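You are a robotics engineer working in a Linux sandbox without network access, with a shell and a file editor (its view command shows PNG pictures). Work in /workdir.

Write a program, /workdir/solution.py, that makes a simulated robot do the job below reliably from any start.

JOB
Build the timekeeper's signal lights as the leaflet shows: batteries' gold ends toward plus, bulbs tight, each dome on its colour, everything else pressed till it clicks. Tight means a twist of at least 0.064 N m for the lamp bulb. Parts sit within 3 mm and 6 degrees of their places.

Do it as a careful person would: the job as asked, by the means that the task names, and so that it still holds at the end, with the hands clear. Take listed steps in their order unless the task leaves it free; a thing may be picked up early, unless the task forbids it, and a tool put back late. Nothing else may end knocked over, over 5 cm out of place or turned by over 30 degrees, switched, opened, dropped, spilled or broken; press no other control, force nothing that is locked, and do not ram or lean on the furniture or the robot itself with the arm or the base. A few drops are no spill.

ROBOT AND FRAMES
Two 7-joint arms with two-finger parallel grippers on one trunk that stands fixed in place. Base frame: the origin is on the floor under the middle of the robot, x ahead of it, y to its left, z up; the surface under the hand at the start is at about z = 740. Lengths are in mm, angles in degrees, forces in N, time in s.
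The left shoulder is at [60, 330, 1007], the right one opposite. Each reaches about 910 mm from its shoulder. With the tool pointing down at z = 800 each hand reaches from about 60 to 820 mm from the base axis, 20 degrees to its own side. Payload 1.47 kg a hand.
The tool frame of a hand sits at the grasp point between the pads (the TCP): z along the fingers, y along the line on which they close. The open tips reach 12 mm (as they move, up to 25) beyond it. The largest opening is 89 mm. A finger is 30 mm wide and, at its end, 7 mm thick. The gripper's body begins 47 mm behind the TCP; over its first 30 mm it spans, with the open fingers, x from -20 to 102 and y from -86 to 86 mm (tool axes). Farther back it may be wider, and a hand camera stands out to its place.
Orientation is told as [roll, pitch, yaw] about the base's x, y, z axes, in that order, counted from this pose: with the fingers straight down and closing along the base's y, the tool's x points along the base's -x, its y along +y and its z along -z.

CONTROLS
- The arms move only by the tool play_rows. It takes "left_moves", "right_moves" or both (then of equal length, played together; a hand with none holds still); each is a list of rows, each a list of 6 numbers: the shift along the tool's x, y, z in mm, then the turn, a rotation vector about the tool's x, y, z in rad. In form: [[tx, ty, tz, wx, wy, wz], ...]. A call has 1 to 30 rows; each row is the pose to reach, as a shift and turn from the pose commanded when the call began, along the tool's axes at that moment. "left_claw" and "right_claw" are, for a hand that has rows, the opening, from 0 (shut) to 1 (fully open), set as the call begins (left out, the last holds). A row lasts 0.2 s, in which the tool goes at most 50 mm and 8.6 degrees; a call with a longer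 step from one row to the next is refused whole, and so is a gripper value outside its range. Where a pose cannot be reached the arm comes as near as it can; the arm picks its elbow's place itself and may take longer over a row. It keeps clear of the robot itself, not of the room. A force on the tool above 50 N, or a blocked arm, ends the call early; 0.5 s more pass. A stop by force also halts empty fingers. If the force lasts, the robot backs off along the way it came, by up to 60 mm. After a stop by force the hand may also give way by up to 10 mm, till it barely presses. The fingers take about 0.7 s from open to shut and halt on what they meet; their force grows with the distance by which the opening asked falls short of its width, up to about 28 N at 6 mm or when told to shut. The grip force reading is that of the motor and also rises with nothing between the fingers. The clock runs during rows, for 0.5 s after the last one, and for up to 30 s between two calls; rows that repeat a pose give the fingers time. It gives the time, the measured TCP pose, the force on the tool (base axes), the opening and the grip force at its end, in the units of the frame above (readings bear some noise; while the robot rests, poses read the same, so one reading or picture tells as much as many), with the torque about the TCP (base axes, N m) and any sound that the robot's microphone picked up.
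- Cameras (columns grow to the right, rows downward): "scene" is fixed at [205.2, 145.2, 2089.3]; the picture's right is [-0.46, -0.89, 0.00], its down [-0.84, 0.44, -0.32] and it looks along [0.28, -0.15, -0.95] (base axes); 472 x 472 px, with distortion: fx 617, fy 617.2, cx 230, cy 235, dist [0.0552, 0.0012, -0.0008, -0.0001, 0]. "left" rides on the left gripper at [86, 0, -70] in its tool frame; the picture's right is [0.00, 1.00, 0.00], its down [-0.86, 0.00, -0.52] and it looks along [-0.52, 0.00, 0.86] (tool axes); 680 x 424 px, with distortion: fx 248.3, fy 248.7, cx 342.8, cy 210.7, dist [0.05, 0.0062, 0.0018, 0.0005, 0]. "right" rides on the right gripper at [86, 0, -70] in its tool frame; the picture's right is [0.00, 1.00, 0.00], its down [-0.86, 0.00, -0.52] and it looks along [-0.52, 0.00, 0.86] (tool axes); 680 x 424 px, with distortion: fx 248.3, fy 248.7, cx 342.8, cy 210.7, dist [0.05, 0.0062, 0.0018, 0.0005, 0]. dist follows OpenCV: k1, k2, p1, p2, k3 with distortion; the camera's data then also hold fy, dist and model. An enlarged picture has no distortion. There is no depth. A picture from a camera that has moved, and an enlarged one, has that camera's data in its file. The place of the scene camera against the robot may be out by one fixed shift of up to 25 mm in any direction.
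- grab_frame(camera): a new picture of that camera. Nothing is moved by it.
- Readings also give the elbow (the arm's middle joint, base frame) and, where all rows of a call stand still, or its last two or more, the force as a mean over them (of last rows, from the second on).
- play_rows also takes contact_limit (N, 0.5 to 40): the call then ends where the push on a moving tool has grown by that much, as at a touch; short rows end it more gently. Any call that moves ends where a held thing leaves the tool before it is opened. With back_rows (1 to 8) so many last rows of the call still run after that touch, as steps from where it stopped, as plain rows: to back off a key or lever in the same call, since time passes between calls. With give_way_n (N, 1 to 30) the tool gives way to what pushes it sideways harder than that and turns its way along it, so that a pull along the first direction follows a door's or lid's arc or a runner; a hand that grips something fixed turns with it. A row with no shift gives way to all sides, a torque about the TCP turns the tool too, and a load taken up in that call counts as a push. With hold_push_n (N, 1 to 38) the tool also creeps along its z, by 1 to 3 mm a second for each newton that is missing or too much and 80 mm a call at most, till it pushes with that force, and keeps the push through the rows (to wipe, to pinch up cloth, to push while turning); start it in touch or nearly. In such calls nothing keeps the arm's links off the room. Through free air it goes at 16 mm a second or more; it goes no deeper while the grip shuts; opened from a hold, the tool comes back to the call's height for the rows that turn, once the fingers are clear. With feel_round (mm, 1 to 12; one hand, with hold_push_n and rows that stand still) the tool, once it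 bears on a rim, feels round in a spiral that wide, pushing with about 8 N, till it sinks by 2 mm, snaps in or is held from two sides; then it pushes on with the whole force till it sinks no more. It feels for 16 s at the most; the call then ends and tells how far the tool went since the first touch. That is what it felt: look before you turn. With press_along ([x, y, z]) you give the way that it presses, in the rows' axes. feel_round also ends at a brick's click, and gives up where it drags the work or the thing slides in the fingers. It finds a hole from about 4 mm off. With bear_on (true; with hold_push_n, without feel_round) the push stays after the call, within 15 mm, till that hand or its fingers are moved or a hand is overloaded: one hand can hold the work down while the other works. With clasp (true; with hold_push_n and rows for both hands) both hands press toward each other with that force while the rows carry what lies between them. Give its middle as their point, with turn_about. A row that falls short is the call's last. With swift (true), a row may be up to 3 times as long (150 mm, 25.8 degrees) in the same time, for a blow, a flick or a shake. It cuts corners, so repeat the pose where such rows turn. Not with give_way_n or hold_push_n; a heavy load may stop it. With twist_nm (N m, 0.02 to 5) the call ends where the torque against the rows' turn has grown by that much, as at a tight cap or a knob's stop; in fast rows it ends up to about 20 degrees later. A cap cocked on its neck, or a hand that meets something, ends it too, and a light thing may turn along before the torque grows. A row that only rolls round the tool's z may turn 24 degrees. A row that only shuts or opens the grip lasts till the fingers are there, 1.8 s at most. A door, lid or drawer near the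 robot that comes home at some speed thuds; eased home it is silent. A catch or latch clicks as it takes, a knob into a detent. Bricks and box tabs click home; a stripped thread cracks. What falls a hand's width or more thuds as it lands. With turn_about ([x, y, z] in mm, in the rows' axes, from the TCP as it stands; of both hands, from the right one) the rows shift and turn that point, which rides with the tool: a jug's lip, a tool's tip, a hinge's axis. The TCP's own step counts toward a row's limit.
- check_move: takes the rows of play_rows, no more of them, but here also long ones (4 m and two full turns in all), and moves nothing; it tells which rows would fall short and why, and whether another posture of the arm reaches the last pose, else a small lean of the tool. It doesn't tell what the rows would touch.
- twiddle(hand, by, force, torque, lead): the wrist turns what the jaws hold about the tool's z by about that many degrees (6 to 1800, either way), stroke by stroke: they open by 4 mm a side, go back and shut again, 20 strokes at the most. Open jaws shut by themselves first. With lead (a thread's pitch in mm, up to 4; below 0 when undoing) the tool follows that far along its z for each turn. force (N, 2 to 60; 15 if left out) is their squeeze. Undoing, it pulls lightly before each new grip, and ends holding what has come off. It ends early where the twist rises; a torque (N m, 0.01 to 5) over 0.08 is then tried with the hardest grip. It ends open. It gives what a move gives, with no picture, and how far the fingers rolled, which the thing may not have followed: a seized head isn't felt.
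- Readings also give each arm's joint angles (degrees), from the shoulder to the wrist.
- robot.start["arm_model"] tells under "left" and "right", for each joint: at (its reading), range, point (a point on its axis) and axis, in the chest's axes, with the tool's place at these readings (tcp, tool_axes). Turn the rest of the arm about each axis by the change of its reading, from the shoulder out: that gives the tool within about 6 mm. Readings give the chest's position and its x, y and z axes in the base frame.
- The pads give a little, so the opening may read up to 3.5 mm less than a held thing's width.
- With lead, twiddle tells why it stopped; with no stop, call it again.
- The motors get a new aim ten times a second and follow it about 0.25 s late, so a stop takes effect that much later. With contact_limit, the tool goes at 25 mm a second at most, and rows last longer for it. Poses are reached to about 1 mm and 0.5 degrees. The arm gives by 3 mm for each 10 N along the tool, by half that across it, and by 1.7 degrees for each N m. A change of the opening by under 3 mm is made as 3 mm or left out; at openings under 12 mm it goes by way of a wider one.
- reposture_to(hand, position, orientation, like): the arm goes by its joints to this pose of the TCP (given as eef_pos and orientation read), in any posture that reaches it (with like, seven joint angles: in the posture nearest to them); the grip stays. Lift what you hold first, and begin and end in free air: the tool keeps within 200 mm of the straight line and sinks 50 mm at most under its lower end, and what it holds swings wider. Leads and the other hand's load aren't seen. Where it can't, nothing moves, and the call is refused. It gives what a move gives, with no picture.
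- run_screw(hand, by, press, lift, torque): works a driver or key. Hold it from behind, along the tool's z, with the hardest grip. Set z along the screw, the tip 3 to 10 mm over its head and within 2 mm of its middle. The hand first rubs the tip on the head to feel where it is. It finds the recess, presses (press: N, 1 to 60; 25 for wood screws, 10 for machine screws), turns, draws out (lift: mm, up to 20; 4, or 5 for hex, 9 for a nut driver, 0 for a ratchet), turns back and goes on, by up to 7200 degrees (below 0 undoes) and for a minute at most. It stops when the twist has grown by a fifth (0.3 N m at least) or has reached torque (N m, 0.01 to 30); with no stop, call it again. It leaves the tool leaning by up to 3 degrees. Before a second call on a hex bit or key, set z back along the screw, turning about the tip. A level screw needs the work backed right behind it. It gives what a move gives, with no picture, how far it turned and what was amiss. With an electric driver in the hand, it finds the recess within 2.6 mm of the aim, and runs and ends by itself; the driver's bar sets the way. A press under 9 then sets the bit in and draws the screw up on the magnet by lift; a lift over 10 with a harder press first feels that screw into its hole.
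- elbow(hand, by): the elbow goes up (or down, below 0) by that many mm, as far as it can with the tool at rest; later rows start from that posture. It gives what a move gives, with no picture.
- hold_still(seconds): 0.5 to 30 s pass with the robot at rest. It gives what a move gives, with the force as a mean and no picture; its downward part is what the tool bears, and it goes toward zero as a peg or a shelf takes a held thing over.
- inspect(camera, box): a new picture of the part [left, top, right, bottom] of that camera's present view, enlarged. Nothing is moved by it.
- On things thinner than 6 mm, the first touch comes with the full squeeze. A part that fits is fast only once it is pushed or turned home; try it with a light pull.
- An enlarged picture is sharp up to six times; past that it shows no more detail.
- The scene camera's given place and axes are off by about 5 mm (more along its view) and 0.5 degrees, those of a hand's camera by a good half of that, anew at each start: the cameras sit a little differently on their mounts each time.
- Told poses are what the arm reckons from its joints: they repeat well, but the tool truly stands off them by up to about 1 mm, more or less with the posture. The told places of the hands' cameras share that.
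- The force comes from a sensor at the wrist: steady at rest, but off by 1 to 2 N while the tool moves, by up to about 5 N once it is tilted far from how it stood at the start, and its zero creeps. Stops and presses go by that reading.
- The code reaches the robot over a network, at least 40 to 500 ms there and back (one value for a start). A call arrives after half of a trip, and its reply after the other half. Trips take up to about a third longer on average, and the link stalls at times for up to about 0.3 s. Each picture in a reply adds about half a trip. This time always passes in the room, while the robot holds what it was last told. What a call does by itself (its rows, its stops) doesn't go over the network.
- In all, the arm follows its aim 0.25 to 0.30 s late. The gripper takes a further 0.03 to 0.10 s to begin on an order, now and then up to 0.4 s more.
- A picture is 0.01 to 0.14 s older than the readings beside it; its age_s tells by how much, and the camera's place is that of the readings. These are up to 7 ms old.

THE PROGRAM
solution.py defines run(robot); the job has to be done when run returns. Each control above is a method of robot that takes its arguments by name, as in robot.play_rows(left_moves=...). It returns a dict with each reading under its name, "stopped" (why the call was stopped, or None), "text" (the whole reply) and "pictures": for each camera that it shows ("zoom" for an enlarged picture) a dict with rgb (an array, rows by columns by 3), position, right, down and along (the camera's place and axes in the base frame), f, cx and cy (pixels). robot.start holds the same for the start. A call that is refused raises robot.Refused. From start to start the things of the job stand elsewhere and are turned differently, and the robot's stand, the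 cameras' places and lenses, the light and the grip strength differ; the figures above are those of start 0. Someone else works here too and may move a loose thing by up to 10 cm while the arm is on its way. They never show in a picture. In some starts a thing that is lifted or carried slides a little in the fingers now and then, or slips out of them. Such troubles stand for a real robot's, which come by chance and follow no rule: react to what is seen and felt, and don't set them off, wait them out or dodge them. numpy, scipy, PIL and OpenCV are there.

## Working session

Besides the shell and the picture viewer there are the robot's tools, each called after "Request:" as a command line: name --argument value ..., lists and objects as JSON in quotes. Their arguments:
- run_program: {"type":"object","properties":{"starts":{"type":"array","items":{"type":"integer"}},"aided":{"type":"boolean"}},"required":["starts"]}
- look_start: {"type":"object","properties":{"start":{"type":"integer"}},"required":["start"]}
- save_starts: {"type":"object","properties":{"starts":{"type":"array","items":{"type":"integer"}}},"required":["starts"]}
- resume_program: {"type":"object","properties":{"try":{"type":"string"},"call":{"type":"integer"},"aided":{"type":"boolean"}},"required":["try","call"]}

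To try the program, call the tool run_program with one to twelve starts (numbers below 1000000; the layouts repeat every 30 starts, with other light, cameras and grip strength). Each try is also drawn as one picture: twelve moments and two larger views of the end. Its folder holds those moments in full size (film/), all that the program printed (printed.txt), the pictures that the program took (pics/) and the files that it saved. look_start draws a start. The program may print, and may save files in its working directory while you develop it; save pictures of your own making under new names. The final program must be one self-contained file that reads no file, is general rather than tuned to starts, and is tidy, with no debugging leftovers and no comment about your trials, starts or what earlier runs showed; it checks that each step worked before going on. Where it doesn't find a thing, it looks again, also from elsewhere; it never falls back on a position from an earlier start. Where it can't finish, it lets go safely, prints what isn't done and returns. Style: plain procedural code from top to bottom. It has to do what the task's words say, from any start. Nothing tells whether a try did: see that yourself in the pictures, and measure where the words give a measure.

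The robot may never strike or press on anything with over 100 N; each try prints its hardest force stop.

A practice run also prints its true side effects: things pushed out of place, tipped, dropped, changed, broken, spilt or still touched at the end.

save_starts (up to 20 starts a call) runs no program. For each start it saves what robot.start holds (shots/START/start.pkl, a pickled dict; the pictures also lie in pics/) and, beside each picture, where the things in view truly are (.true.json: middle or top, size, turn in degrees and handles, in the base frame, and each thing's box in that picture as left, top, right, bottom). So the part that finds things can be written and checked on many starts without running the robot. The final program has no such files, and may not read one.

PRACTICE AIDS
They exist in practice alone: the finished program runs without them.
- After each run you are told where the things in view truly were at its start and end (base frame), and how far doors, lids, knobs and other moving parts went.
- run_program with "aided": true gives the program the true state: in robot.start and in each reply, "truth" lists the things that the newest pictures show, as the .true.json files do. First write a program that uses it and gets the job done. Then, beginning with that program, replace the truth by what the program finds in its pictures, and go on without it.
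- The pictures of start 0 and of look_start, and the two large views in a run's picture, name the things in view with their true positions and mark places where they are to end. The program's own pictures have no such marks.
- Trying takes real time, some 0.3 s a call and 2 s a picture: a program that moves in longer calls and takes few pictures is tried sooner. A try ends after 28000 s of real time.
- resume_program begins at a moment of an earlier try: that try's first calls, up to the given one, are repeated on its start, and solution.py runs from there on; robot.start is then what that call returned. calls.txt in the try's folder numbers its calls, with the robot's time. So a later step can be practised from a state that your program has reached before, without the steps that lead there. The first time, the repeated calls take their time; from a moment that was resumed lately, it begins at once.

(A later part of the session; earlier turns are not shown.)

Request:
run_program --starts '[15,16,17,18,19,20,21,22,23,24]' --aided true

```text
start 15: the program ran to its end; ended at 1112 s after 522 calls; force stops 0; side effects: none; picture: runs/021_start15/film.png
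truly, at the start (base frame, mm): signal case middle [573.0, -67.0, 769.0], turned -90.0 degrees; lamp reflector middle [471.0, -437.0, 748.0], turned -60.0 degrees; lamp reflector middle [448.0, -214.0, 748.0], turned 1.0 degrees; lamp reflector middle [724.0, -55.0, 748.0], turned -128.0 degrees; thick battery middle [467.0, 221.0, 753.0], turned 115.0 degrees; thick battery middle [412.0, -91.0, 753.0], turned -121.0 degrees; battery cover middle [613.0, 306.0, 756.0], turned -6.0 degrees; lamp bulb middle [349.0, -283.0, 752.0], turned -72.0 degrees; lamp bulb middle [289.0, -187.0, 752.0], turned 108.0 degrees; lamp bulb middle [694.0, -377.0, 752.0], turned 175.0 degrees; green dome middle [619.0, 220.0, 767.0], turned -31.0 degrees; amber dome middle [722.0, -206.0, 767.0], turned -17.0 degrees; red dome middle [414.0, 58.0, 767.0], turned 140.0 degrees; button cap middle [740.0, 241.0, 750.0], turned 70.0 degrees; battery rest middle [548.0, 128.0, 745.0], turned -90.0 degrees; bulb holder middle [583.0, -257.0, 750.0], turned -90.0 degrees
truly, at the end (base frame, mm): signal case middle [573.0, -67.0, 769.0], turned -90.0 degrees; lamp reflector middle [608.0, 15.0, 786.0], turned -90.0 degrees; lamp reflector middle [607.0, -150.0, 786.0], turned 21.0 degrees; thick battery middle [529.0, -44.0, 793.0], turned -90.0 degrees; thick battery middle [529.0, 10.0, 793.0], turned -90.0 degrees; battery cover middle [529.0, -17.0, 795.0], turned -90.0 degrees; lamp bulb middle [607.0, -67.0, 809.0], turned 40.0 degrees; lamp bulb middle [607.0, 15.0, 809.0], turned -50.0 degrees; green dome middle [607.0, 15.0, 812.0], turned 60.0 degrees; amber dome middle [607.0, -67.0, 812.0], turned -53.0 degrees; red dome middle [606.0, -149.0, 812.0], turned -158.0 degrees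; button cap middle [529.0, -142.0, 792.0], turned 24.0 degrees; blue club t-shirt middle [438.0, 634.0, 781.0], its own corners (two of the hem, then the upper outer ends) [[302.0, 678.0, 742.0], [438.0, 652.0, 741.0], [352.0, 557.0, 743.0], [368.0, 713.0, 741.0]], the middle of its top edge [578.0, 625.0, 749.0], 13% lying open
[12/473] Setback: a pose is out of reach
[12/519] end clock 1112 real 1212

start 16: the program ran to its end; ended at 1088 s after 492 calls; force stops 0; side effects: none; picture: runs/021_start16/film.png
truly, at the start (base frame, mm): signal case middle [623.0, -17.0, 769.0], turned -90.0 degrees; lamp reflector middle [384.0, -195.0, 748.0], turned 21.0 degrees; lamp reflector middle [468.0, -111.0, 748.0], turned 8.0 degrees; lamp reflector middle [691.0, -374.0, 748.0], turned -112.0 degrees; thick battery middle [596.0, 233.0, 753.0], turned 20.0 degrees; thick battery middle [436.0, 40.0, 753.0], turned 94.0 degrees; battery cover middle [746.0, 355.0, 756.0], turned -79.0 degrees; lamp bulb middle [614.0, -369.0, 752.0], turned -58.0 degrees; lamp bulb middle [495.0, -8.0, 752.0], turned 94.0 degrees; lamp bulb middle [436.0, -44.0, 752.0], turned 22.0 degrees; green dome middle [786.0, 11.0, 773.0], turned -167.0 degrees; amber dome middle [819.0, -257.0, 767.0], turned 0.0 degrees; red dome middle [751.0, 183.0, 767.0], turned -61.0 degrees; button cap middle [418.0, 180.0, 750.0], turned 134.0 degrees; bulb holder middle [633.0, -207.0, 750.0], turned -90.0 degrees; battery rest middle [598.0, 178.0, 745.0], turned -90.0 degrees
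truly, at the end (base frame, mm): signal case middle [623.0, -17.0, 769.0], turned -90.0 degrees; lamp reflector middle [657.0, -100.0, 786.0], turned -172.0 degrees; lamp reflector middle [658.0, 65.0, 786.0], turned 83.0 degrees; lamp reflector middle [657.0, -18.0, 786.0], turned -171.0 degrees; thick battery middle [579.0, 5.0, 793.0], turned -90.0 degrees; thick battery middle [579.0, 60.0, 793.0], turned -90.0 degrees; battery cover middle [579.0, 33.0, 795.0], turned 90.0 degrees; lamp bulb middle [657.0, 65.0, 809.0], turned -141.0 degrees; lamp bulb middle [657.0, -99.0, 809.0], turned -157.0 degrees; lamp bulb middle [657.0, -17.0, 809.0], turned 172.0 degrees; green dome middle [657.0, 65.0, 812.0], turned -179.0 degrees; amber dome middle [657.0, -17.0, 812.0], turned -60.0 degrees; red dome middle [657.0, -99.0, 812.0], turned -150.0 degrees; button cap middle [579.0, -92.0, 792.0], turned 115.0 degrees; blue club t-shirt middle [488.0, 684.0, 781.0], its own corners (two of the hem, then the upper outer ends) [[352.0, 728.0, 742.0], [488.0, 702.0, 741.0], [402.0, 607.0, 743.0], [418.0, 763.0, 741.0]], the middle of its top edge [628.0, 675.0, 749.0], 13% lying open
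[12/491] end clock 1088 real 1167

start 17: the program ran to its end; ended at 905 s after 464 calls; force stops 0; side effects: none; picture: runs/021_start17/film.png
truly, at the start (base frame, mm): signal case middle [574.0, -67.0, 769.0], turned -89.0 degrees; lamp reflector middle [372.0, -363.0, 748.0], turned 25.0 degrees; lamp reflector middle [699.0, -411.0, 748.0], turned -104.0 degrees; lamp reflector middle [453.0, -203.0, 748.0], turned 177.0 degrees; thick battery middle [720.0, 138.0, 753.0], turned 118.0 degrees; thick battery middle [424.0, 132.0, 753.0], turned -88.0 degrees; battery cover middle [607.0, 330.0, 756.0], turned 167.0 degrees; lamp bulb middle [342.0, -209.0, 752.0], turned 132.0 degrees; lamp bulb middle [433.0, -273.0, 752.0], turned -163.0 degrees; lamp bulb middle [528.0, -410.0, 752.0], turned 113.0 degrees; green dome middle [708.0, -119.0, 773.0], turned -177.0 degrees; amber dome middle [727.0, -223.0, 767.0], turned -42.0 degrees; red dome middle [382.0, -72.0, 767.0], turned -41.0 degrees; button cap middle [646.0, 241.0, 750.0], turned -29.0 degrees; bulb holder middle [583.0, -257.0, 750.0], turned -90.0 degrees; battery rest middle [548.0, 128.0, 745.0], turned -90.0 degrees
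truly, at the end (base frame, mm): signal case middle [574.0, -67.0, 769.0], turned -89.0 degrees; lamp reflector middle [609.0, -149.0, 786.0], turned -66.0 degrees; lamp reflector middle [608.0, -67.0, 786.0], turned 47.0 degrees; lamp reflector middle [607.0, 15.0, 786.0], turned 28.0 degrees; thick battery middle [529.0, -45.0, 793.0], turned -89.0 degrees; thick battery middle [529.0, 10.0, 793.0], turned -90.0 degrees; battery cover middle [529.0, -18.0, 795.0], turned 91.0 degrees; lamp bulb middle [609.0, -149.0, 809.0], turned -128.0 degrees; lamp bulb middle [606.0, 15.0, 809.0], turned -152.0 degrees; lamp bulb middle [608.0, -67.0, 809.0], turned -138.0 degrees; green dome middle [606.0, 15.0, 812.0], turned 114.0 degrees; amber dome middle [608.0, -67.0, 812.0], turned -104.0 degrees; red dome middle [609.0, -149.0, 812.0], turned -164.0 degrees; button cap middle [531.0, -143.0, 792.0], turned -72.0 degrees; blue club t-shirt middle [438.0, 634.0, 781.0], its own corners (two of the hem, then the upper outer ends) [[302.0, 678.0, 742.0], [438.0, 652.0, 741.0], [352.0, 557.0, 743.0], [368.0, 713.0, 741.0]], the middle of its top edge [578.0, 625.0, 749.0], 13% lying open
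[12/463] end clock 905 real 1034

start 18: the program ran to its end; ended at 1061 s after 533 calls; force stops 0; side effects: none; picture: runs/021_start18/film.png
truly, at the start (base frame, mm): signal case middle [428.0, -68.0, 769.0], turned -86.0 degrees; lamp reflector middle [688.0, -395.0, 748.0], turned -83.0 degrees; lamp reflector middle [606.0, -123.0, 748.0], turned 72.0 degrees; lamp reflector middle [740.0, -285.0, 748.0], turned -159.0 degrees; thick battery middle [703.0, 127.0, 753.0], turned -34.0 degrees; thick battery middle [596.0, -45.0, 753.0], turned 65.0 degrees; battery cover middle [527.0, 316.0, 756.0], turned -86.0 degrees; lamp bulb middle [677.0, -173.0, 752.0], turned 74.0 degrees; lamp bulb middle [597.0, -387.0, 752.0], turned -32.0 degrees; lamp bulb middle [739.0, -159.0, 752.0], turned -90.0 degrees; green dome middle [724.0, -45.0, 767.0], turned -98.0 degrees; amber dome middle [709.0, 39.0, 767.0], turned 114.0 degrees; red dome middle [792.0, 245.0, 767.0], turned 126.0 degrees; button cap middle [558.0, 35.0, 750.0], turned 96.0 degrees; battery rest middle [548.0, 128.0, 745.0], turned -90.0 degrees; bulb holder middle [583.0, -257.0, 750.0], turned -90.0 degrees
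truly, at the end (base frame, mm): signal case middle [429.0, -68.0, 769.0], turned -86.0 degrees; lamp reflector middle [469.0, -148.0, 786.0], turned 172.0 degrees; lamp reflector middle [457.0, 15.0, 786.0], turned 27.0 degrees; lamp reflector middle [463.0, -67.0, 786.0], turned 40.0 degrees; thick battery middle [383.0, -49.0, 793.0], turned -86.0 degrees; thick battery middle [380.0, 6.0, 793.0], turned -86.0 degrees; battery cover middle [381.0, -21.0, 795.0], turned 94.0 degrees; lamp bulb middle [463.0, -66.0, 809.0], turned -1.0 degrees; lamp bulb middle [457.0, 16.0, 809.0], turned -20.0 degrees; lamp bulb middle [468.0, -148.0, 809.0], turned 24.0 degrees; green dome middle [457.0, 16.0, 812.0], turned 5.0 degrees; amber dome middle [463.0, -66.0, 812.0], turned -26.0 degrees; red dome middle [468.0, -148.0, 812.0], turned -107.0 degrees; button cap middle [390.0, -146.0, 792.0], turned -110.0 degrees; blue club t-shirt middle [438.0, 634.0, 781.0], its own corners (two of the hem, then the upper outer ends) [[302.0, 678.0, 742.0], [438.0, 652.0, 741.0], [352.0, 557.0, 743.0], [368.0, 713.0, 741.0]], the middle of its top edge [578.0, 625.0, 749.0], 13% lying open
[0/41] Setback: the battery is not between the fingers
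[12/532] end clock 1061 real 1204

start 19: the program ran to its end; ended at 1048 s after 503 calls; force stops 0; side effects: none; picture: runs/021_start19/film.png
truly, at the start (base frame, mm): signal case middle [573.0, 33.0, 769.0], turned -90.0 degrees; lamp reflector middle [428.0, 23.0, 748.0], turned 71.0 degrees; lamp reflector middle [370.0, -229.0, 748.0], turned -105.0 degrees; lamp reflector middle [630.0, -280.0, 748.0], turned -171.0 degrees; thick battery middle [439.0, 164.0, 753.0], turned -37.0 degrees; thick battery middle [583.0, 330.0, 753.0], turned -137.0 degrees; battery cover middle [709.0, 256.0, 756.0], turned 25.0 degrees; lamp bulb middle [438.0, -244.0, 752.0], turned 130.0 degrees; lamp bulb middle [400.0, -135.0, 752.0], turned -25.0 degrees; lamp bulb middle [722.0, 56.0, 752.0], turned -79.0 degrees; green dome middle [710.0, -26.0, 767.0], turned 32.0 degrees; amber dome middle [729.0, -149.0, 767.0], turned -120.0 degrees; red dome middle [726.0, 146.0, 767.0], turned -31.0 degrees; button cap middle [380.0, 233.0, 750.0], turned 157.0 degrees; bulb holder middle [583.0, -157.0, 750.0], turned -90.0 degrees; battery rest middle [548.0, 228.0, 745.0], turned -90.0 degrees
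truly, at the end (base frame, mm): signal case middle [572.0, 33.0, 769.0], turned -90.0 degrees; lamp reflector middle [606.0, 114.0, 786.0], turned -64.0 degrees; lamp reflector middle [606.0, -50.0, 786.0], turned -76.0 degrees; lamp reflector middle [606.0, 32.0, 786.0], turned -78.0 degrees; thick battery middle [528.0, 110.0, 793.0], turned -90.0 degrees; thick battery middle [528.0, 56.0, 793.0], turned -91.0 degrees; battery cover middle [528.0, 83.0, 795.0], turned -90.0 degrees; lamp bulb middle [606.0, 115.0, 809.0], turned -72.0 degrees; lamp bulb middle [606.0, -49.0, 809.0], turned -144.0 degrees; lamp bulb middle [606.0, 33.0, 809.0], turned -109.0 degrees; green dome middle [606.0, 115.0, 812.0], turned 61.0 degrees; amber dome middle [606.0, 33.0, 812.0], turned -45.0 degrees; red dome middle [606.0, -49.0, 812.0], turned -135.0 degrees; button cap middle [528.0, -42.0, 792.0], turned -12.0 degrees; blue club t-shirt middle [438.0, 734.0, 781.0], its own corners (two of the hem, then the upper outer ends) [[302.0, 778.0, 742.0], [438.0, 752.0, 741.0], [352.0, 657.0, 743.0], [368.0, 813.0, 741.0]], the middle of its top edge [578.0, 725.0, 749.0], 13% lying open
[12/501] end clock 1048 real 1182

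start 20: the program ran to its end; ended at 1079 s after 519 calls; force stops 0; side effects: none; picture: runs/021_start20/film.png
truly, at the start (base frame, mm): signal case middle [580.0, 89.0, 769.0], turned -92.0 degrees; lamp reflector middle [717.0, -52.0, 748.0], turned -69.0 degrees; lamp reflector middle [396.0, -3.0, 748.0], turned -57.0 degrees; lamp reflector middle [469.0, -180.0, 748.0], turned -104.0 degrees; thick battery middle [445.0, 99.0, 753.0], turned 137.0 degrees; thick battery middle [389.0, 309.0, 753.0], turned 49.0 degrees; battery cover middle [655.0, 396.0, 756.0], turned -163.0 degrees; lamp bulb middle [570.0, -197.0, 752.0], turned -113.0 degrees; lamp bulb middle [332.0, -93.0, 752.0], turned 114.0 degrees; lamp bulb middle [724.0, -192.0, 752.0], turned -23.0 degrees; green dome middle [665.0, 295.0, 767.0], turned 176.0 degrees; amber dome middle [725.0, 46.0, 767.0], turned 137.0 degrees; red dome middle [626.0, 483.0, 767.0], turned 5.0 degrees; button cap middle [360.0, 163.0, 750.0], turned 112.0 degrees; bulb holder middle [583.0, -107.0, 750.0], turned -90.0 degrees; battery rest middle [548.0, 278.0, 745.0], turned -90.0 degrees
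truly, at the end (base frame, mm): signal case middle [580.0, 88.0, 769.0], turned -92.0 degrees; lamp reflector middle [611.0, 5.0, 786.0], turned 170.0 degrees; lamp reflector middle [614.0, 87.0, 786.0], turned -89.0 degrees; lamp reflector middle [617.0, 169.0, 786.0], turned -77.0 degrees; thick battery middle [538.0, 167.0, 793.0], turned -92.0 degrees; thick battery middle [536.0, 112.0, 793.0], turned -92.0 degrees; battery cover middle [537.0, 140.0, 795.0], turned 88.0 degrees; lamp bulb middle [616.0, 169.0, 809.0], turned -114.0 degrees; lamp bulb middle [614.0, 87.0, 809.0], turned 173.0 degrees; lamp bulb middle [611.0, 5.0, 809.0], turned -144.0 degrees; green dome middle [616.0, 169.0, 812.0], turned -54.0 degrees; amber dome middle [614.0, 87.0, 812.0], turned -114.0 degrees; red dome middle [611.0, 5.0, 812.0], turned -107.0 degrees; button cap middle [533.0, 15.0, 792.0], turned -119.0 degrees; blue club t-shirt middle [438.0, 784.0, 781.0], its own corners (two of the hem, then the upper outer ends) [[302.0, 828.0, 742.0], [438.0, 802.0, 741.0], [352.0, 707.0, 743.0], [368.0, 863.0, 741.0]], the middle of its top edge [578.0, 775.0, 749.0], 13% lying open
[12/517] end clock 1079 real 1201

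start 21: the program ran to its end; ended at 1162 s after 586 calls; force stops 0; side effects: none; picture: runs/021_start21/film.png
truly, at the start (base frame, mm): signal case middle [670.0, 121.0, 769.0], turned -88.0 degrees; lamp reflector middle [598.0, -256.0, 748.0], turned -83.0 degrees; lamp reflector middle [852.0, -126.0, 748.0], turned -35.0 degrees; lamp reflector middle [544.0, -15.0, 748.0], turned -73.0 degrees; thick battery middle [674.0, 449.0, 753.0], turned 111.0 degrees; thick battery middle [821.0, 128.0, 753.0], turned -55.0 degrees; battery cover middle [790.0, 320.0, 756.0], turned -159.0 degrees; lamp bulb middle [540.0, 173.0, 752.0], turned -104.0 degrees; lamp bulb middle [472.0, 118.0, 752.0], turned 118.0 degrees; lamp bulb middle [485.0, -80.0, 752.0], turned -3.0 degrees; green dome middle [763.0, 438.0, 767.0], turned 161.0 degrees; amber dome middle [415.0, 7.0, 767.0], turned -62.0 degrees; red dome middle [454.0, 279.0, 767.0], turned 80.0 degrees; button cap middle [552.0, 342.0, 750.0], turned 15.0 degrees; battery rest middle [648.0, 328.0, 745.0], turned -90.0 degrees; bulb holder middle [683.0, -57.0, 750.0], turned -90.0 degrees
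truly, at the end (base frame, mm): signal case middle [669.0, 121.0, 769.0], turned -88.0 degrees; lamp reflector middle [705.0, 40.0, 786.0], turned -87.0 degrees; lamp reflector middle [701.0, 204.0, 786.0], turned -162.0 degrees; thick battery middle [623.0, 197.0, 793.0], turned -88.0 degrees; battery cover middle [624.0, 170.0, 795.0], turned -88.0 degrees; lamp bulb middle [705.0, 40.0, 809.0], turned 129.0 degrees; lamp bulb middle [701.0, 204.0, 809.0], turned 173.0 degrees; green dome middle [701.0, 204.0, 812.0], turned 71.0 degrees; amber dome middle [703.0, 122.0, 812.0], turned -168.0 degrees; red dome middle [705.0, 40.0, 812.0], turned -125.0 degrees; button cap middle [627.0, 45.0, 792.0], turned -47.0 degrees
[5/198] Setback: a pose is out of reach
[11/484] Setback: the dome has slipped out
[12/584] end clock 1162 real 1293

start 22: the program ran to its end; ended at 1199 s after 562 calls; force stops 0; side effects: none; picture: runs/021_start22/film.png
truly, at the start (base frame, mm): signal case middle [573.0, -67.0, 769.0], turned -90.0 degrees; lamp reflector middle [416.0, -311.0, 748.0], turned 14.0 degrees; lamp reflector middle [571.0, -385.0, 748.0], turned -58.0 degrees; lamp reflector middle [443.0, -224.0, 748.0], turned 12.0 degrees; thick battery middle [530.0, 143.0, 758.0], turned -83.0 degrees; thick battery middle [689.0, -32.0, 753.0], turned -105.0 degrees; battery cover middle [728.0, 297.0, 756.0], turned 11.0 degrees; lamp bulb middle [720.0, -109.0, 752.0], turned 173.0 degrees; lamp bulb middle [770.0, -306.0, 752.0], turned 46.0 degrees; lamp bulb middle [347.0, -250.0, 752.0], turned -93.0 degrees; green dome middle [435.0, -127.0, 767.0], turned 170.0 degrees; amber dome middle [741.0, -206.0, 767.0], turned 27.0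 degrees; red dome middle [742.0, 92.0, 767.0], turned 5.0 degrees; button cap middle [663.0, 175.0, 750.0], turned -27.0 degrees; battery rest middle [498.0, 166.0, 745.0], turned -88.0 degrees; bulb holder middle [583.0, -257.0, 750.0], turned -90.0 degrees
truly, at the end (base frame, mm): signal case middle [572.0, -68.0, 769.0], turned -90.0 degrees; lamp reflector middle [605.0, -151.0, 786.0], turned -137.0 degrees; lamp reflector middle [605.0, -69.0, 786.0], turned -119.0 degrees; lamp reflector middle [605.0, 14.0, 786.0], turned 174.0 degrees; thick battery middle [528.0, -45.0, 793.0], turned -90.0 degrees; thick battery middle [528.0, 9.0, 793.0], turned -90.0 degrees; battery cover middle [528.0, -18.0, 795.0], turned -90.0 degrees; lamp bulb middle [606.0, 13.0, 809.0], turned -143.0 degrees; lamp bulb middle [606.0, -69.0, 809.0], turned -38.0 degrees; green dome middle [606.0, 13.0, 812.0], turned 61.0 degrees; amber dome middle [606.0, -69.0, 812.0], turned 26.0 degrees; red dome middle [605.0, -151.0, 812.0], turned -165.0 degrees; button cap middle [527.0, -143.0, 792.0], turned -56.0 degrees; blue club t-shirt middle [438.0, 634.0, 781.0], its own corners (two of the hem, then the upper outer ends) [[302.0, 678.0, 742.0], [438.0, 652.0, 741.0], [352.0, 557.0, 743.0], [368.0, 713.0, 741.0]], the middle of its top edge [578.0, 625.0, 749.0], 13% lying open
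[8/320] Setback: the bulb does not go into its seat
[12/560] end clock 1199 real 1357

start 23: the program ran to its end; ended at 966 s after 470 calls; force stops 0; side effects: none; picture: runs/021_start23/film.png
truly, at the start (base frame, mm): signal case middle [586.0, 70.0, 769.0], turned -87.0 degrees; lamp reflector middle [421.0, -219.0, 748.0], turned -56.0 degrees; lamp reflector middle [353.0, -79.0, 748.0], turned -165.0 degrees; lamp reflector middle [538.0, -316.0, 748.0], turned 110.0 degrees; thick battery middle [486.0, 431.0, 753.0], turned 2.0 degrees; thick battery middle [680.0, 298.0, 753.0], turned -116.0 degrees; battery cover middle [629.0, 452.0, 756.0], turned 102.0 degrees; lamp bulb middle [507.0, -185.0, 752.0], turned -77.0 degrees; lamp bulb middle [407.0, 122.0, 752.0], turned 52.0 degrees; lamp bulb middle [709.0, -219.0, 752.0], turned 15.0 degrees; green dome middle [742.0, 70.0, 767.0], turned -75.0 degrees; amber dome middle [593.0, -187.0, 767.0], turned -14.0 degrees; red dome middle [744.0, 209.0, 773.0], turned -168.0 degrees; button cap middle [746.0, 327.0, 750.0], turned -41.0 degrees; battery rest middle [548.0, 278.0, 745.0], turned -90.0 degrees; bulb holder middle [583.0, -107.0, 750.0], turned -90.0 degrees
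truly, at the end (base frame, mm): signal case middle [585.0, 70.0, 769.0], turned -86.0 degrees; lamp reflector middle [624.0, -10.0, 786.0], turned 100.0 degrees; lamp reflector middle [614.0, 154.0, 786.0], turned 138.0 degrees; lamp reflector middle [620.0, 72.0, 786.0], turned 23.0 degrees; thick battery middle [540.0, 90.0, 793.0], turned -87.0 degrees; thick battery middle [536.0, 144.0, 793.0], turned -86.0 degrees; battery cover middle [538.0, 117.0, 795.0], turned -86.0 degrees; lamp bulb middle [619.0, 72.0, 809.0], turned -139.0 degrees; lamp bulb middle [614.0, 154.0, 809.0], turned -76.0 degrees; lamp bulb middle [625.0, -10.0, 809.0], turned -149.0 degrees; green dome middle [614.0, 154.0, 812.0], turned 62.0 degrees; amber dome middle [619.0, 72.0, 812.0], turned -116.0 degrees; red dome middle [625.0, -10.0, 812.0], turned 136.0 degrees; button cap middle [546.0, -8.0, 792.0], turned 85.0 degrees; blue club t-shirt middle [438.0, 784.0, 781.0], its own corners (two of the hem, then the upper outer ends) [[302.0, 828.0, 742.0], [438.0, 802.0, 741.0], [352.0, 707.0, 743.0], [368.0, 863.0, 741.0]], the middle of its top edge [578.0, 775.0, 749.0], 13% lying open
[12/468] end clock 966 real 1130

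start 24: the program ran to its end; ended at 1121 s after 500 calls; force stops 0; side effects: none; picture: runs/021_start24/film.png
truly, at the start (base frame, mm): signal case middle [573.0, -67.0, 769.0], turned -90.0 degrees; lamp reflector middle [728.0, -129.0, 748.0], turned -130.0 degrees; lamp reflector middle [443.0, -166.0, 748.0], turned 14.0 degrees; lamp reflector middle [528.0, -347.0, 748.0], turned -122.0 degrees; thick battery middle [306.0, 52.0, 753.0], turned -51.0 degrees; thick battery middle [428.0, -33.0, 753.0], turned -2.0 degrees; battery cover middle [684.0, 293.0, 756.0], turned -26.0 degrees; lamp bulb middle [722.0, -249.0, 752.0], turned -40.0 degrees; lamp bulb middle [390.0, -103.0, 752.0], turned 12.0 degrees; lamp bulb middle [374.0, -166.0, 752.0], turned 97.0 degrees; green dome middle [701.0, 136.0, 767.0], turned 81.0 degrees; amber dome middle [730.0, -325.0, 767.0], turned -18.0 degrees; red dome middle [730.0, -1.0, 767.0], turned 123.0 degrees; button cap middle [429.0, 174.0, 750.0], turned -7.0 degrees; battery rest middle [548.0, 128.0, 745.0], turned -90.0 degrees; bulb holder middle [583.0, -257.0, 750.0], turned -90.0 degrees
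truly, at the end (base frame, mm): signal case middle [572.0, -67.0, 769.0], turned -90.0 degrees; lamp reflector middle [607.0, -68.0, 786.0], turned 77.0 degrees; lamp reflector middle [607.0, 14.0, 786.0], turned -93.0 degrees; lamp reflector middle [606.0, -150.0, 786.0], turned 52.0 degrees; thick battery middle [529.0, -44.0, 793.0], turned -90.0 degrees; thick battery middle [529.0, 10.0, 793.0], turned -91.0 degrees; battery cover middle [529.0, -17.0, 795.0], turned -90.0 degrees; lamp bulb middle [607.0, 15.0, 809.0], turned 171.0 degrees; lamp bulb middle [606.0, -67.0, 809.0], turned -126.0 degrees; lamp bulb middle [606.0, -149.0, 809.0], turned -129.0 degrees; green dome middle [607.0, 15.0, 812.0], turned 60.0 degrees; amber dome middle [606.0, -67.0, 812.0], turned -36.0 degrees; red dome middle [606.0, -149.0, 812.0], turned -180.0 degrees; button cap middle [528.0, -142.0, 792.0], turned -102.0 degrees; blue club t-shirt middle [438.0, 634.0, 781.0], its own corners (two of the hem, then the upper outer ends) [[302.0, 678.0, 742.0], [438.0, 652.0, 741.0], [352.0, 557.0, 743.0], [368.0, 713.0, 741.0]], the middle of its top edge [578.0, 625.0, 749.0], 13% lying open
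[2/101] Setback: the cover is not between the fingers
[7/255] Setback: the bulb sits too badly in the fingers
[12/497] end clock 1120 real 1260
```

```bash
cd /workdir; for a in "15 out of reach" "21 out of reach" "22 does not go into" "24 too badly"; do set -- $a; s=$1; shift; echo "== $s"; grep -v "fit fit_in_hand" runs/021_start$s/log.txt | grep -B14 "$*" | cut -c1-215 | head -16; done; ls runs | head -30 | tr '\n' ' '; grep -il "refl" runs/00*/printed.txt runs/01[0-3]*/printed.txt
```

```text
== 15
STEP 12 dome red call 463 real 1103
  #464 1009s go_to_view/travel repo r [362.   29.8 872.4] F[ 0.5 -0.2 -0.4] op 0.0   J47,-1,3,141,-17,22,36
    fit fit_loose dome d[ 1.3 -0.5 -0.1] rot 0.2 edge 0.92 seen 1.00 est-true [ 0.1  0.5 -0.4] tilt 90
    fit fit_loose dome d[-0.   0.  -0.1] rot 0.0 edge 0.92 seen 1.00 est-true [ 0.1  0.6 -0.4] tilt 90
  PLAN dome [414.1  58.6 766.6] cost 74 right to_seat True lean 30/60 [ 606.4 -149.6  811.5]
  #466 1013s take/set_opening play r [362.5  29.7 872.4] F[ 0.5 -0.2 -0.3] op 73.5   J47,-1,3,141,-17,22,36
  #467 1017s take/travel repo r [420.8  52.9 859.5] F[-0.3 -0.7 -0.2] op 73.5   J26,23,10,106,28,60,-120
  #468 1018s take/travel repo r [421.3  52.6 831.6] F[ 0.1 -0.5  0. ] op 73.5   J26,26,11,107,29,57,-122
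    fit fit_loose dome d[ 0.1  0.1 -0.1] rot 0.2 edge 0.92 seen 1.00 est-true [ 0.2  0.7 -0.5] tilt 90
    fit take dome d[ 0.2  0.  -0. ] rot 0.0 edge 0.95 seen 1.00 est-true [ 0.4  0.7 -0.5] tilt 90
  #470 1020s bring/take play r [421.4  52.8 822.1] F[ 0.6 -0.4  0.3] op 67.5   J26,27,11,107,29,56,-122
  #471 1023s bring/take play r [421.6  53.4 782.2] F[ 0.4 -0.4  0. ] op 67.5 {'contact_limit': 6}  J26,32,11,108,29,52,-124
  #472 1024s bring/take play r [421.7  53.4 782.4] F[ 0.3 -0.4  0.2] op 54.0   J26,32,11,108,29,52,-124
  #473 1026s bring/take play r [420.8  52.8 832.1] F[ 0.  -0.2 -0.6] op 54.0   J25,26,12,107,28,57,-121
!!! Setback: a pose is out of reach
== 21
    fit fit_loose reflector d[0. 0. 0.] rot 0.0 edge 0.94 seen 1.00 est-true [-0.3 -0.1  0. ] tilt 0
  PLAN reflector [ 597.7 -256.1  748. ] cost 41 right to_seat True lean 15/15 [703.  122.6 786. ]
  #188 345s take/set_opening play r [ 229.6 -620.1 1029.8] F[ 0.1  0.  -0.1] op 60.8   J-60,-27,0,132,0,75,0
  #189 347s park/travel repo l [ 635.   394.2 1010.3] F[0.4 0.3 0.1] op 54.8   J-11,15,3,92,5,66,-27
  #190 349s park/travel repo l [ 229.4  618.5 1028.7] F[ 0.3 -0.2  0.3] op 54.8   J-60,-28,0,133,0,74,0
  #191 351s park/travel play l [ 230.1  620.  1030.3] F[0.4 0.  0.2] op 54.8   J-60,-27,0,132,0,75,0
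  #192 353s take/travel repo r [ 591.3 -257.4  860.2] F[-0.3 -0.4  0.2] op 60.8   J5,12,2,125,2,27,-7
  #193 354s take/travel repo r [ 591.5 -257.2  823. ] F[ 0.   0.3 -0.1] op 60.8   J5,16,2,127,2,21,-7
    fit fit_loose reflector d[ 0.3 -0.1 -0.3] rot 0.0 edge 0.99 seen 1.00 est-true [ 0.  -0.3 -0.3] tilt 0
    fit take reflector d[ 0.2 -0.1  0.1] rot 0.0 edge 1.00 seen 1.00 est-true [ 0.2 -0.4 -0.2] tilt 0
  #195 356s bring/take play r [ 591.6 -258.   812.8] F[-0.2  0.   0.1] op 54.8   J5,18,2,127,2,19,-7
  #196 358s bring/take play r [ 591.4 -257.6  772.4] F[-0.2  0.   0.1] op 54.8 {'contact_limit': 6}  J5,23,2,127,2,13,-7
  #197 361s bring/take play r [ 591.4 -257.7  772.5] F[-0.3  0.   0.1] op 40.8   J5,23,2,127,2,13,-7
  #198 362s bring/take play r [ 591.8 -257.7  822.6] F[ 0.   0.  -0.2] op 40.8   J5,16,2,127,2,21,-7
!!! Setback: a pose is out of reach
== 22
  #310 630s bring/set_in_seat play r [593.2 -75.  839.4] F[-1.3 -0.9 -0.2] op 28.1 {'hold_push_n': 12, 'feel_round': 4} ['the right tool went since the first touch: [-0.7, -0.5, -5.5]', 'stopped in row 5 (right hand
    height over 9.4
    height over 9.4
  #311 631s bring/set_in_seat play r [593.3 -75.1 881.5] F[-0.7 -0.7 -1.2] op 28.1   J10,18,13,135,-8,-18,0
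    case ok=True d[-0.5 -0.3] dyaw -0.15 [-1.   0.8]
  #314 634s set_in_seat/line_up play r [593.1 -74.5 862.3] F[-0.8 -0.8 -1.7] op 28.1   J12,20,11,135,-6,-20,-1
    case ok=True d[-0.2 -0.1] dyaw -0.02 [-1.2  0.8]
  #317 636s set_in_seat/line_up play r [593.1 -74.4 862.3] F[-0.9 -0.6 -1.4] op 28.1   J12,20,11,135,-6,-20,-1
  #318 640s bring/set_in_seat play r [593.2 -75.2 844.2] F[-1.2 -0.9 -1.4] op 28.1 {'contact_limit': 5} ['stopped in row 15 (right hand): the force on the tool changed by as much as was asked; the commanded pose now
    height over 13.8
  #319 648s bring/set_in_seat play r [592.7 -75.2 839.5] F[-0.5 -0.8 -0.3] op 28.1 {'hold_push_n': 12, 'feel_round': 4} ['the right tool went since the first touch: [-0.3, -0.3, -4.9]', 'stopped in row 5 (right hand
    height over 9.1
    height over 9.1
  #320 650s bring/set_in_seat play r [593.4 -75.3 882.3] F[-0.8 -0.7 -1.5] op 28.1   J10,17,12,135,-7,-17,0
!!! Setback: the bulb does not go into its seat
== 24
  #243 484s take/set_opening play r [ 694.2 -196.2  857. ] F[ 0.3  0.  -0.3] op 48.3   J24,38,-8,84,-16,54,86
  #244 486s take/travel repo r [ 697.  -240.6  859.4] F[ 0.4 -0.3 -0.4] op 48.3   J17,33,-7,93,-12,44,59
  #245 487s take/travel repo r [ 710.5 -238.4  821.9] F[ 0.5  0.  -0.1] op 48.3   J16,38,-7,90,-12,41,59
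    fit fit_loose bulb d[-0.3 -0.2  0.1] rot 0.2 edge 0.81 seen 1.00 est-true [ 0.   0.2 -0.3] tilt 76
    fit take bulb d[-0.3 -0.2 -0. ] rot 0.5 edge 0.77 seen 1.00 est-true [-0.3  0.  -0.3] tilt 76
  #247 489s bring/take play r [ 709.7 -238.8  811.8] F[ 0.4  0.  -0.3] op 42.3   J16,39,-7,90,-12,40,60
  #248 492s bring/take play r [ 709.5 -238.6  771.7] F[ 0.4  0.  -0.2] op 42.3 {'contact_limit': 6}  J17,43,-7,90,-12,36,61
  #249 494s bring/take play r [ 709.4 -238.6  771.9] F[0.7 0.1 0.3] op 27.9   J17,43,-7,90,-12,36,61
  #250 496s bring/take play r [ 709.6 -238.6  821.5] F[ 0.4  0.  -0.5] op 27.9   J17,38,-7,90,-11,41,60
  #251 497s set_in_seat/travel repo r [ 693.5 -240.3  899.5] F[ 0.5  0.1 -0.3] op 27.9   J17,29,-7,91,-11,49,58
  #251+ reposture_to REFUSED it found no way there; nothing moved {'hand': 'right', 'position': [599.4554225261869, 27.730114880314026, 906.5064667126873], 'orientation': [-0.1337712115034306, -59.983733195394144, -
  #252 500s set_in_seat/travel repo r [ 668.6 -111.6  878.6] F[ 0.4  0.1 -0.7] op 27.9   J39,44,-13,72,-25,70,-3
  #253 502s set_in_seat/travel repo r [599.  28. 907.] F[ 0.5  0.3 -0.3] op 27.9   J60,60,-18,52,-40,92,-64
    case ok=True d[-0.7  0.4] dyaw -0.44 [-1.1 -0.5]
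!!! Setback: the bulb sits too badly in the fingers
003_start0 004_start0 005_start0 006_start0 007_start0 008_start0 009_start0 010_start0 011_start0 012_start0 013_start0 014_start1 014_start11 015_start16 015_start18 015_start2 015_start21 015_start22 015_start28 015_start29 015_start3 015_start34 015_start44 015_start8 015_start9 016_start0 016_start3 017_start3 018_start0 018_start1 runs/003_start0/printed.txt
runs/004_start0/printed.txt
runs/007_start0/printed.txt
runs/008_start0/printed.txt
runs/009_start0/printed.txt
runs/013_start0/printed.txt
```

```bash
cd /workdir; ls; wc -l src/*; cat dev/build.sh
```

```text
__pycache__
dev
pics
runs
shots
solution.py
src
start0
  149 src/10_core.py
  140 src/20_shapes.py
  145 src/30_motion.py
   88 src/40_camera.py
  168 src/50_outline.py
   63 src/60_case.py
  212 src/70_find.py
  156 src/80_plan.py
  530 src/90_job.py
 1651 total
#!/bin/bash
# usage: build.sh [extra files]  -> solution.py
cd /workdir; cat src/[1-9]*.py "$@" > solution.py; python3 -m py_compile solution.py
```

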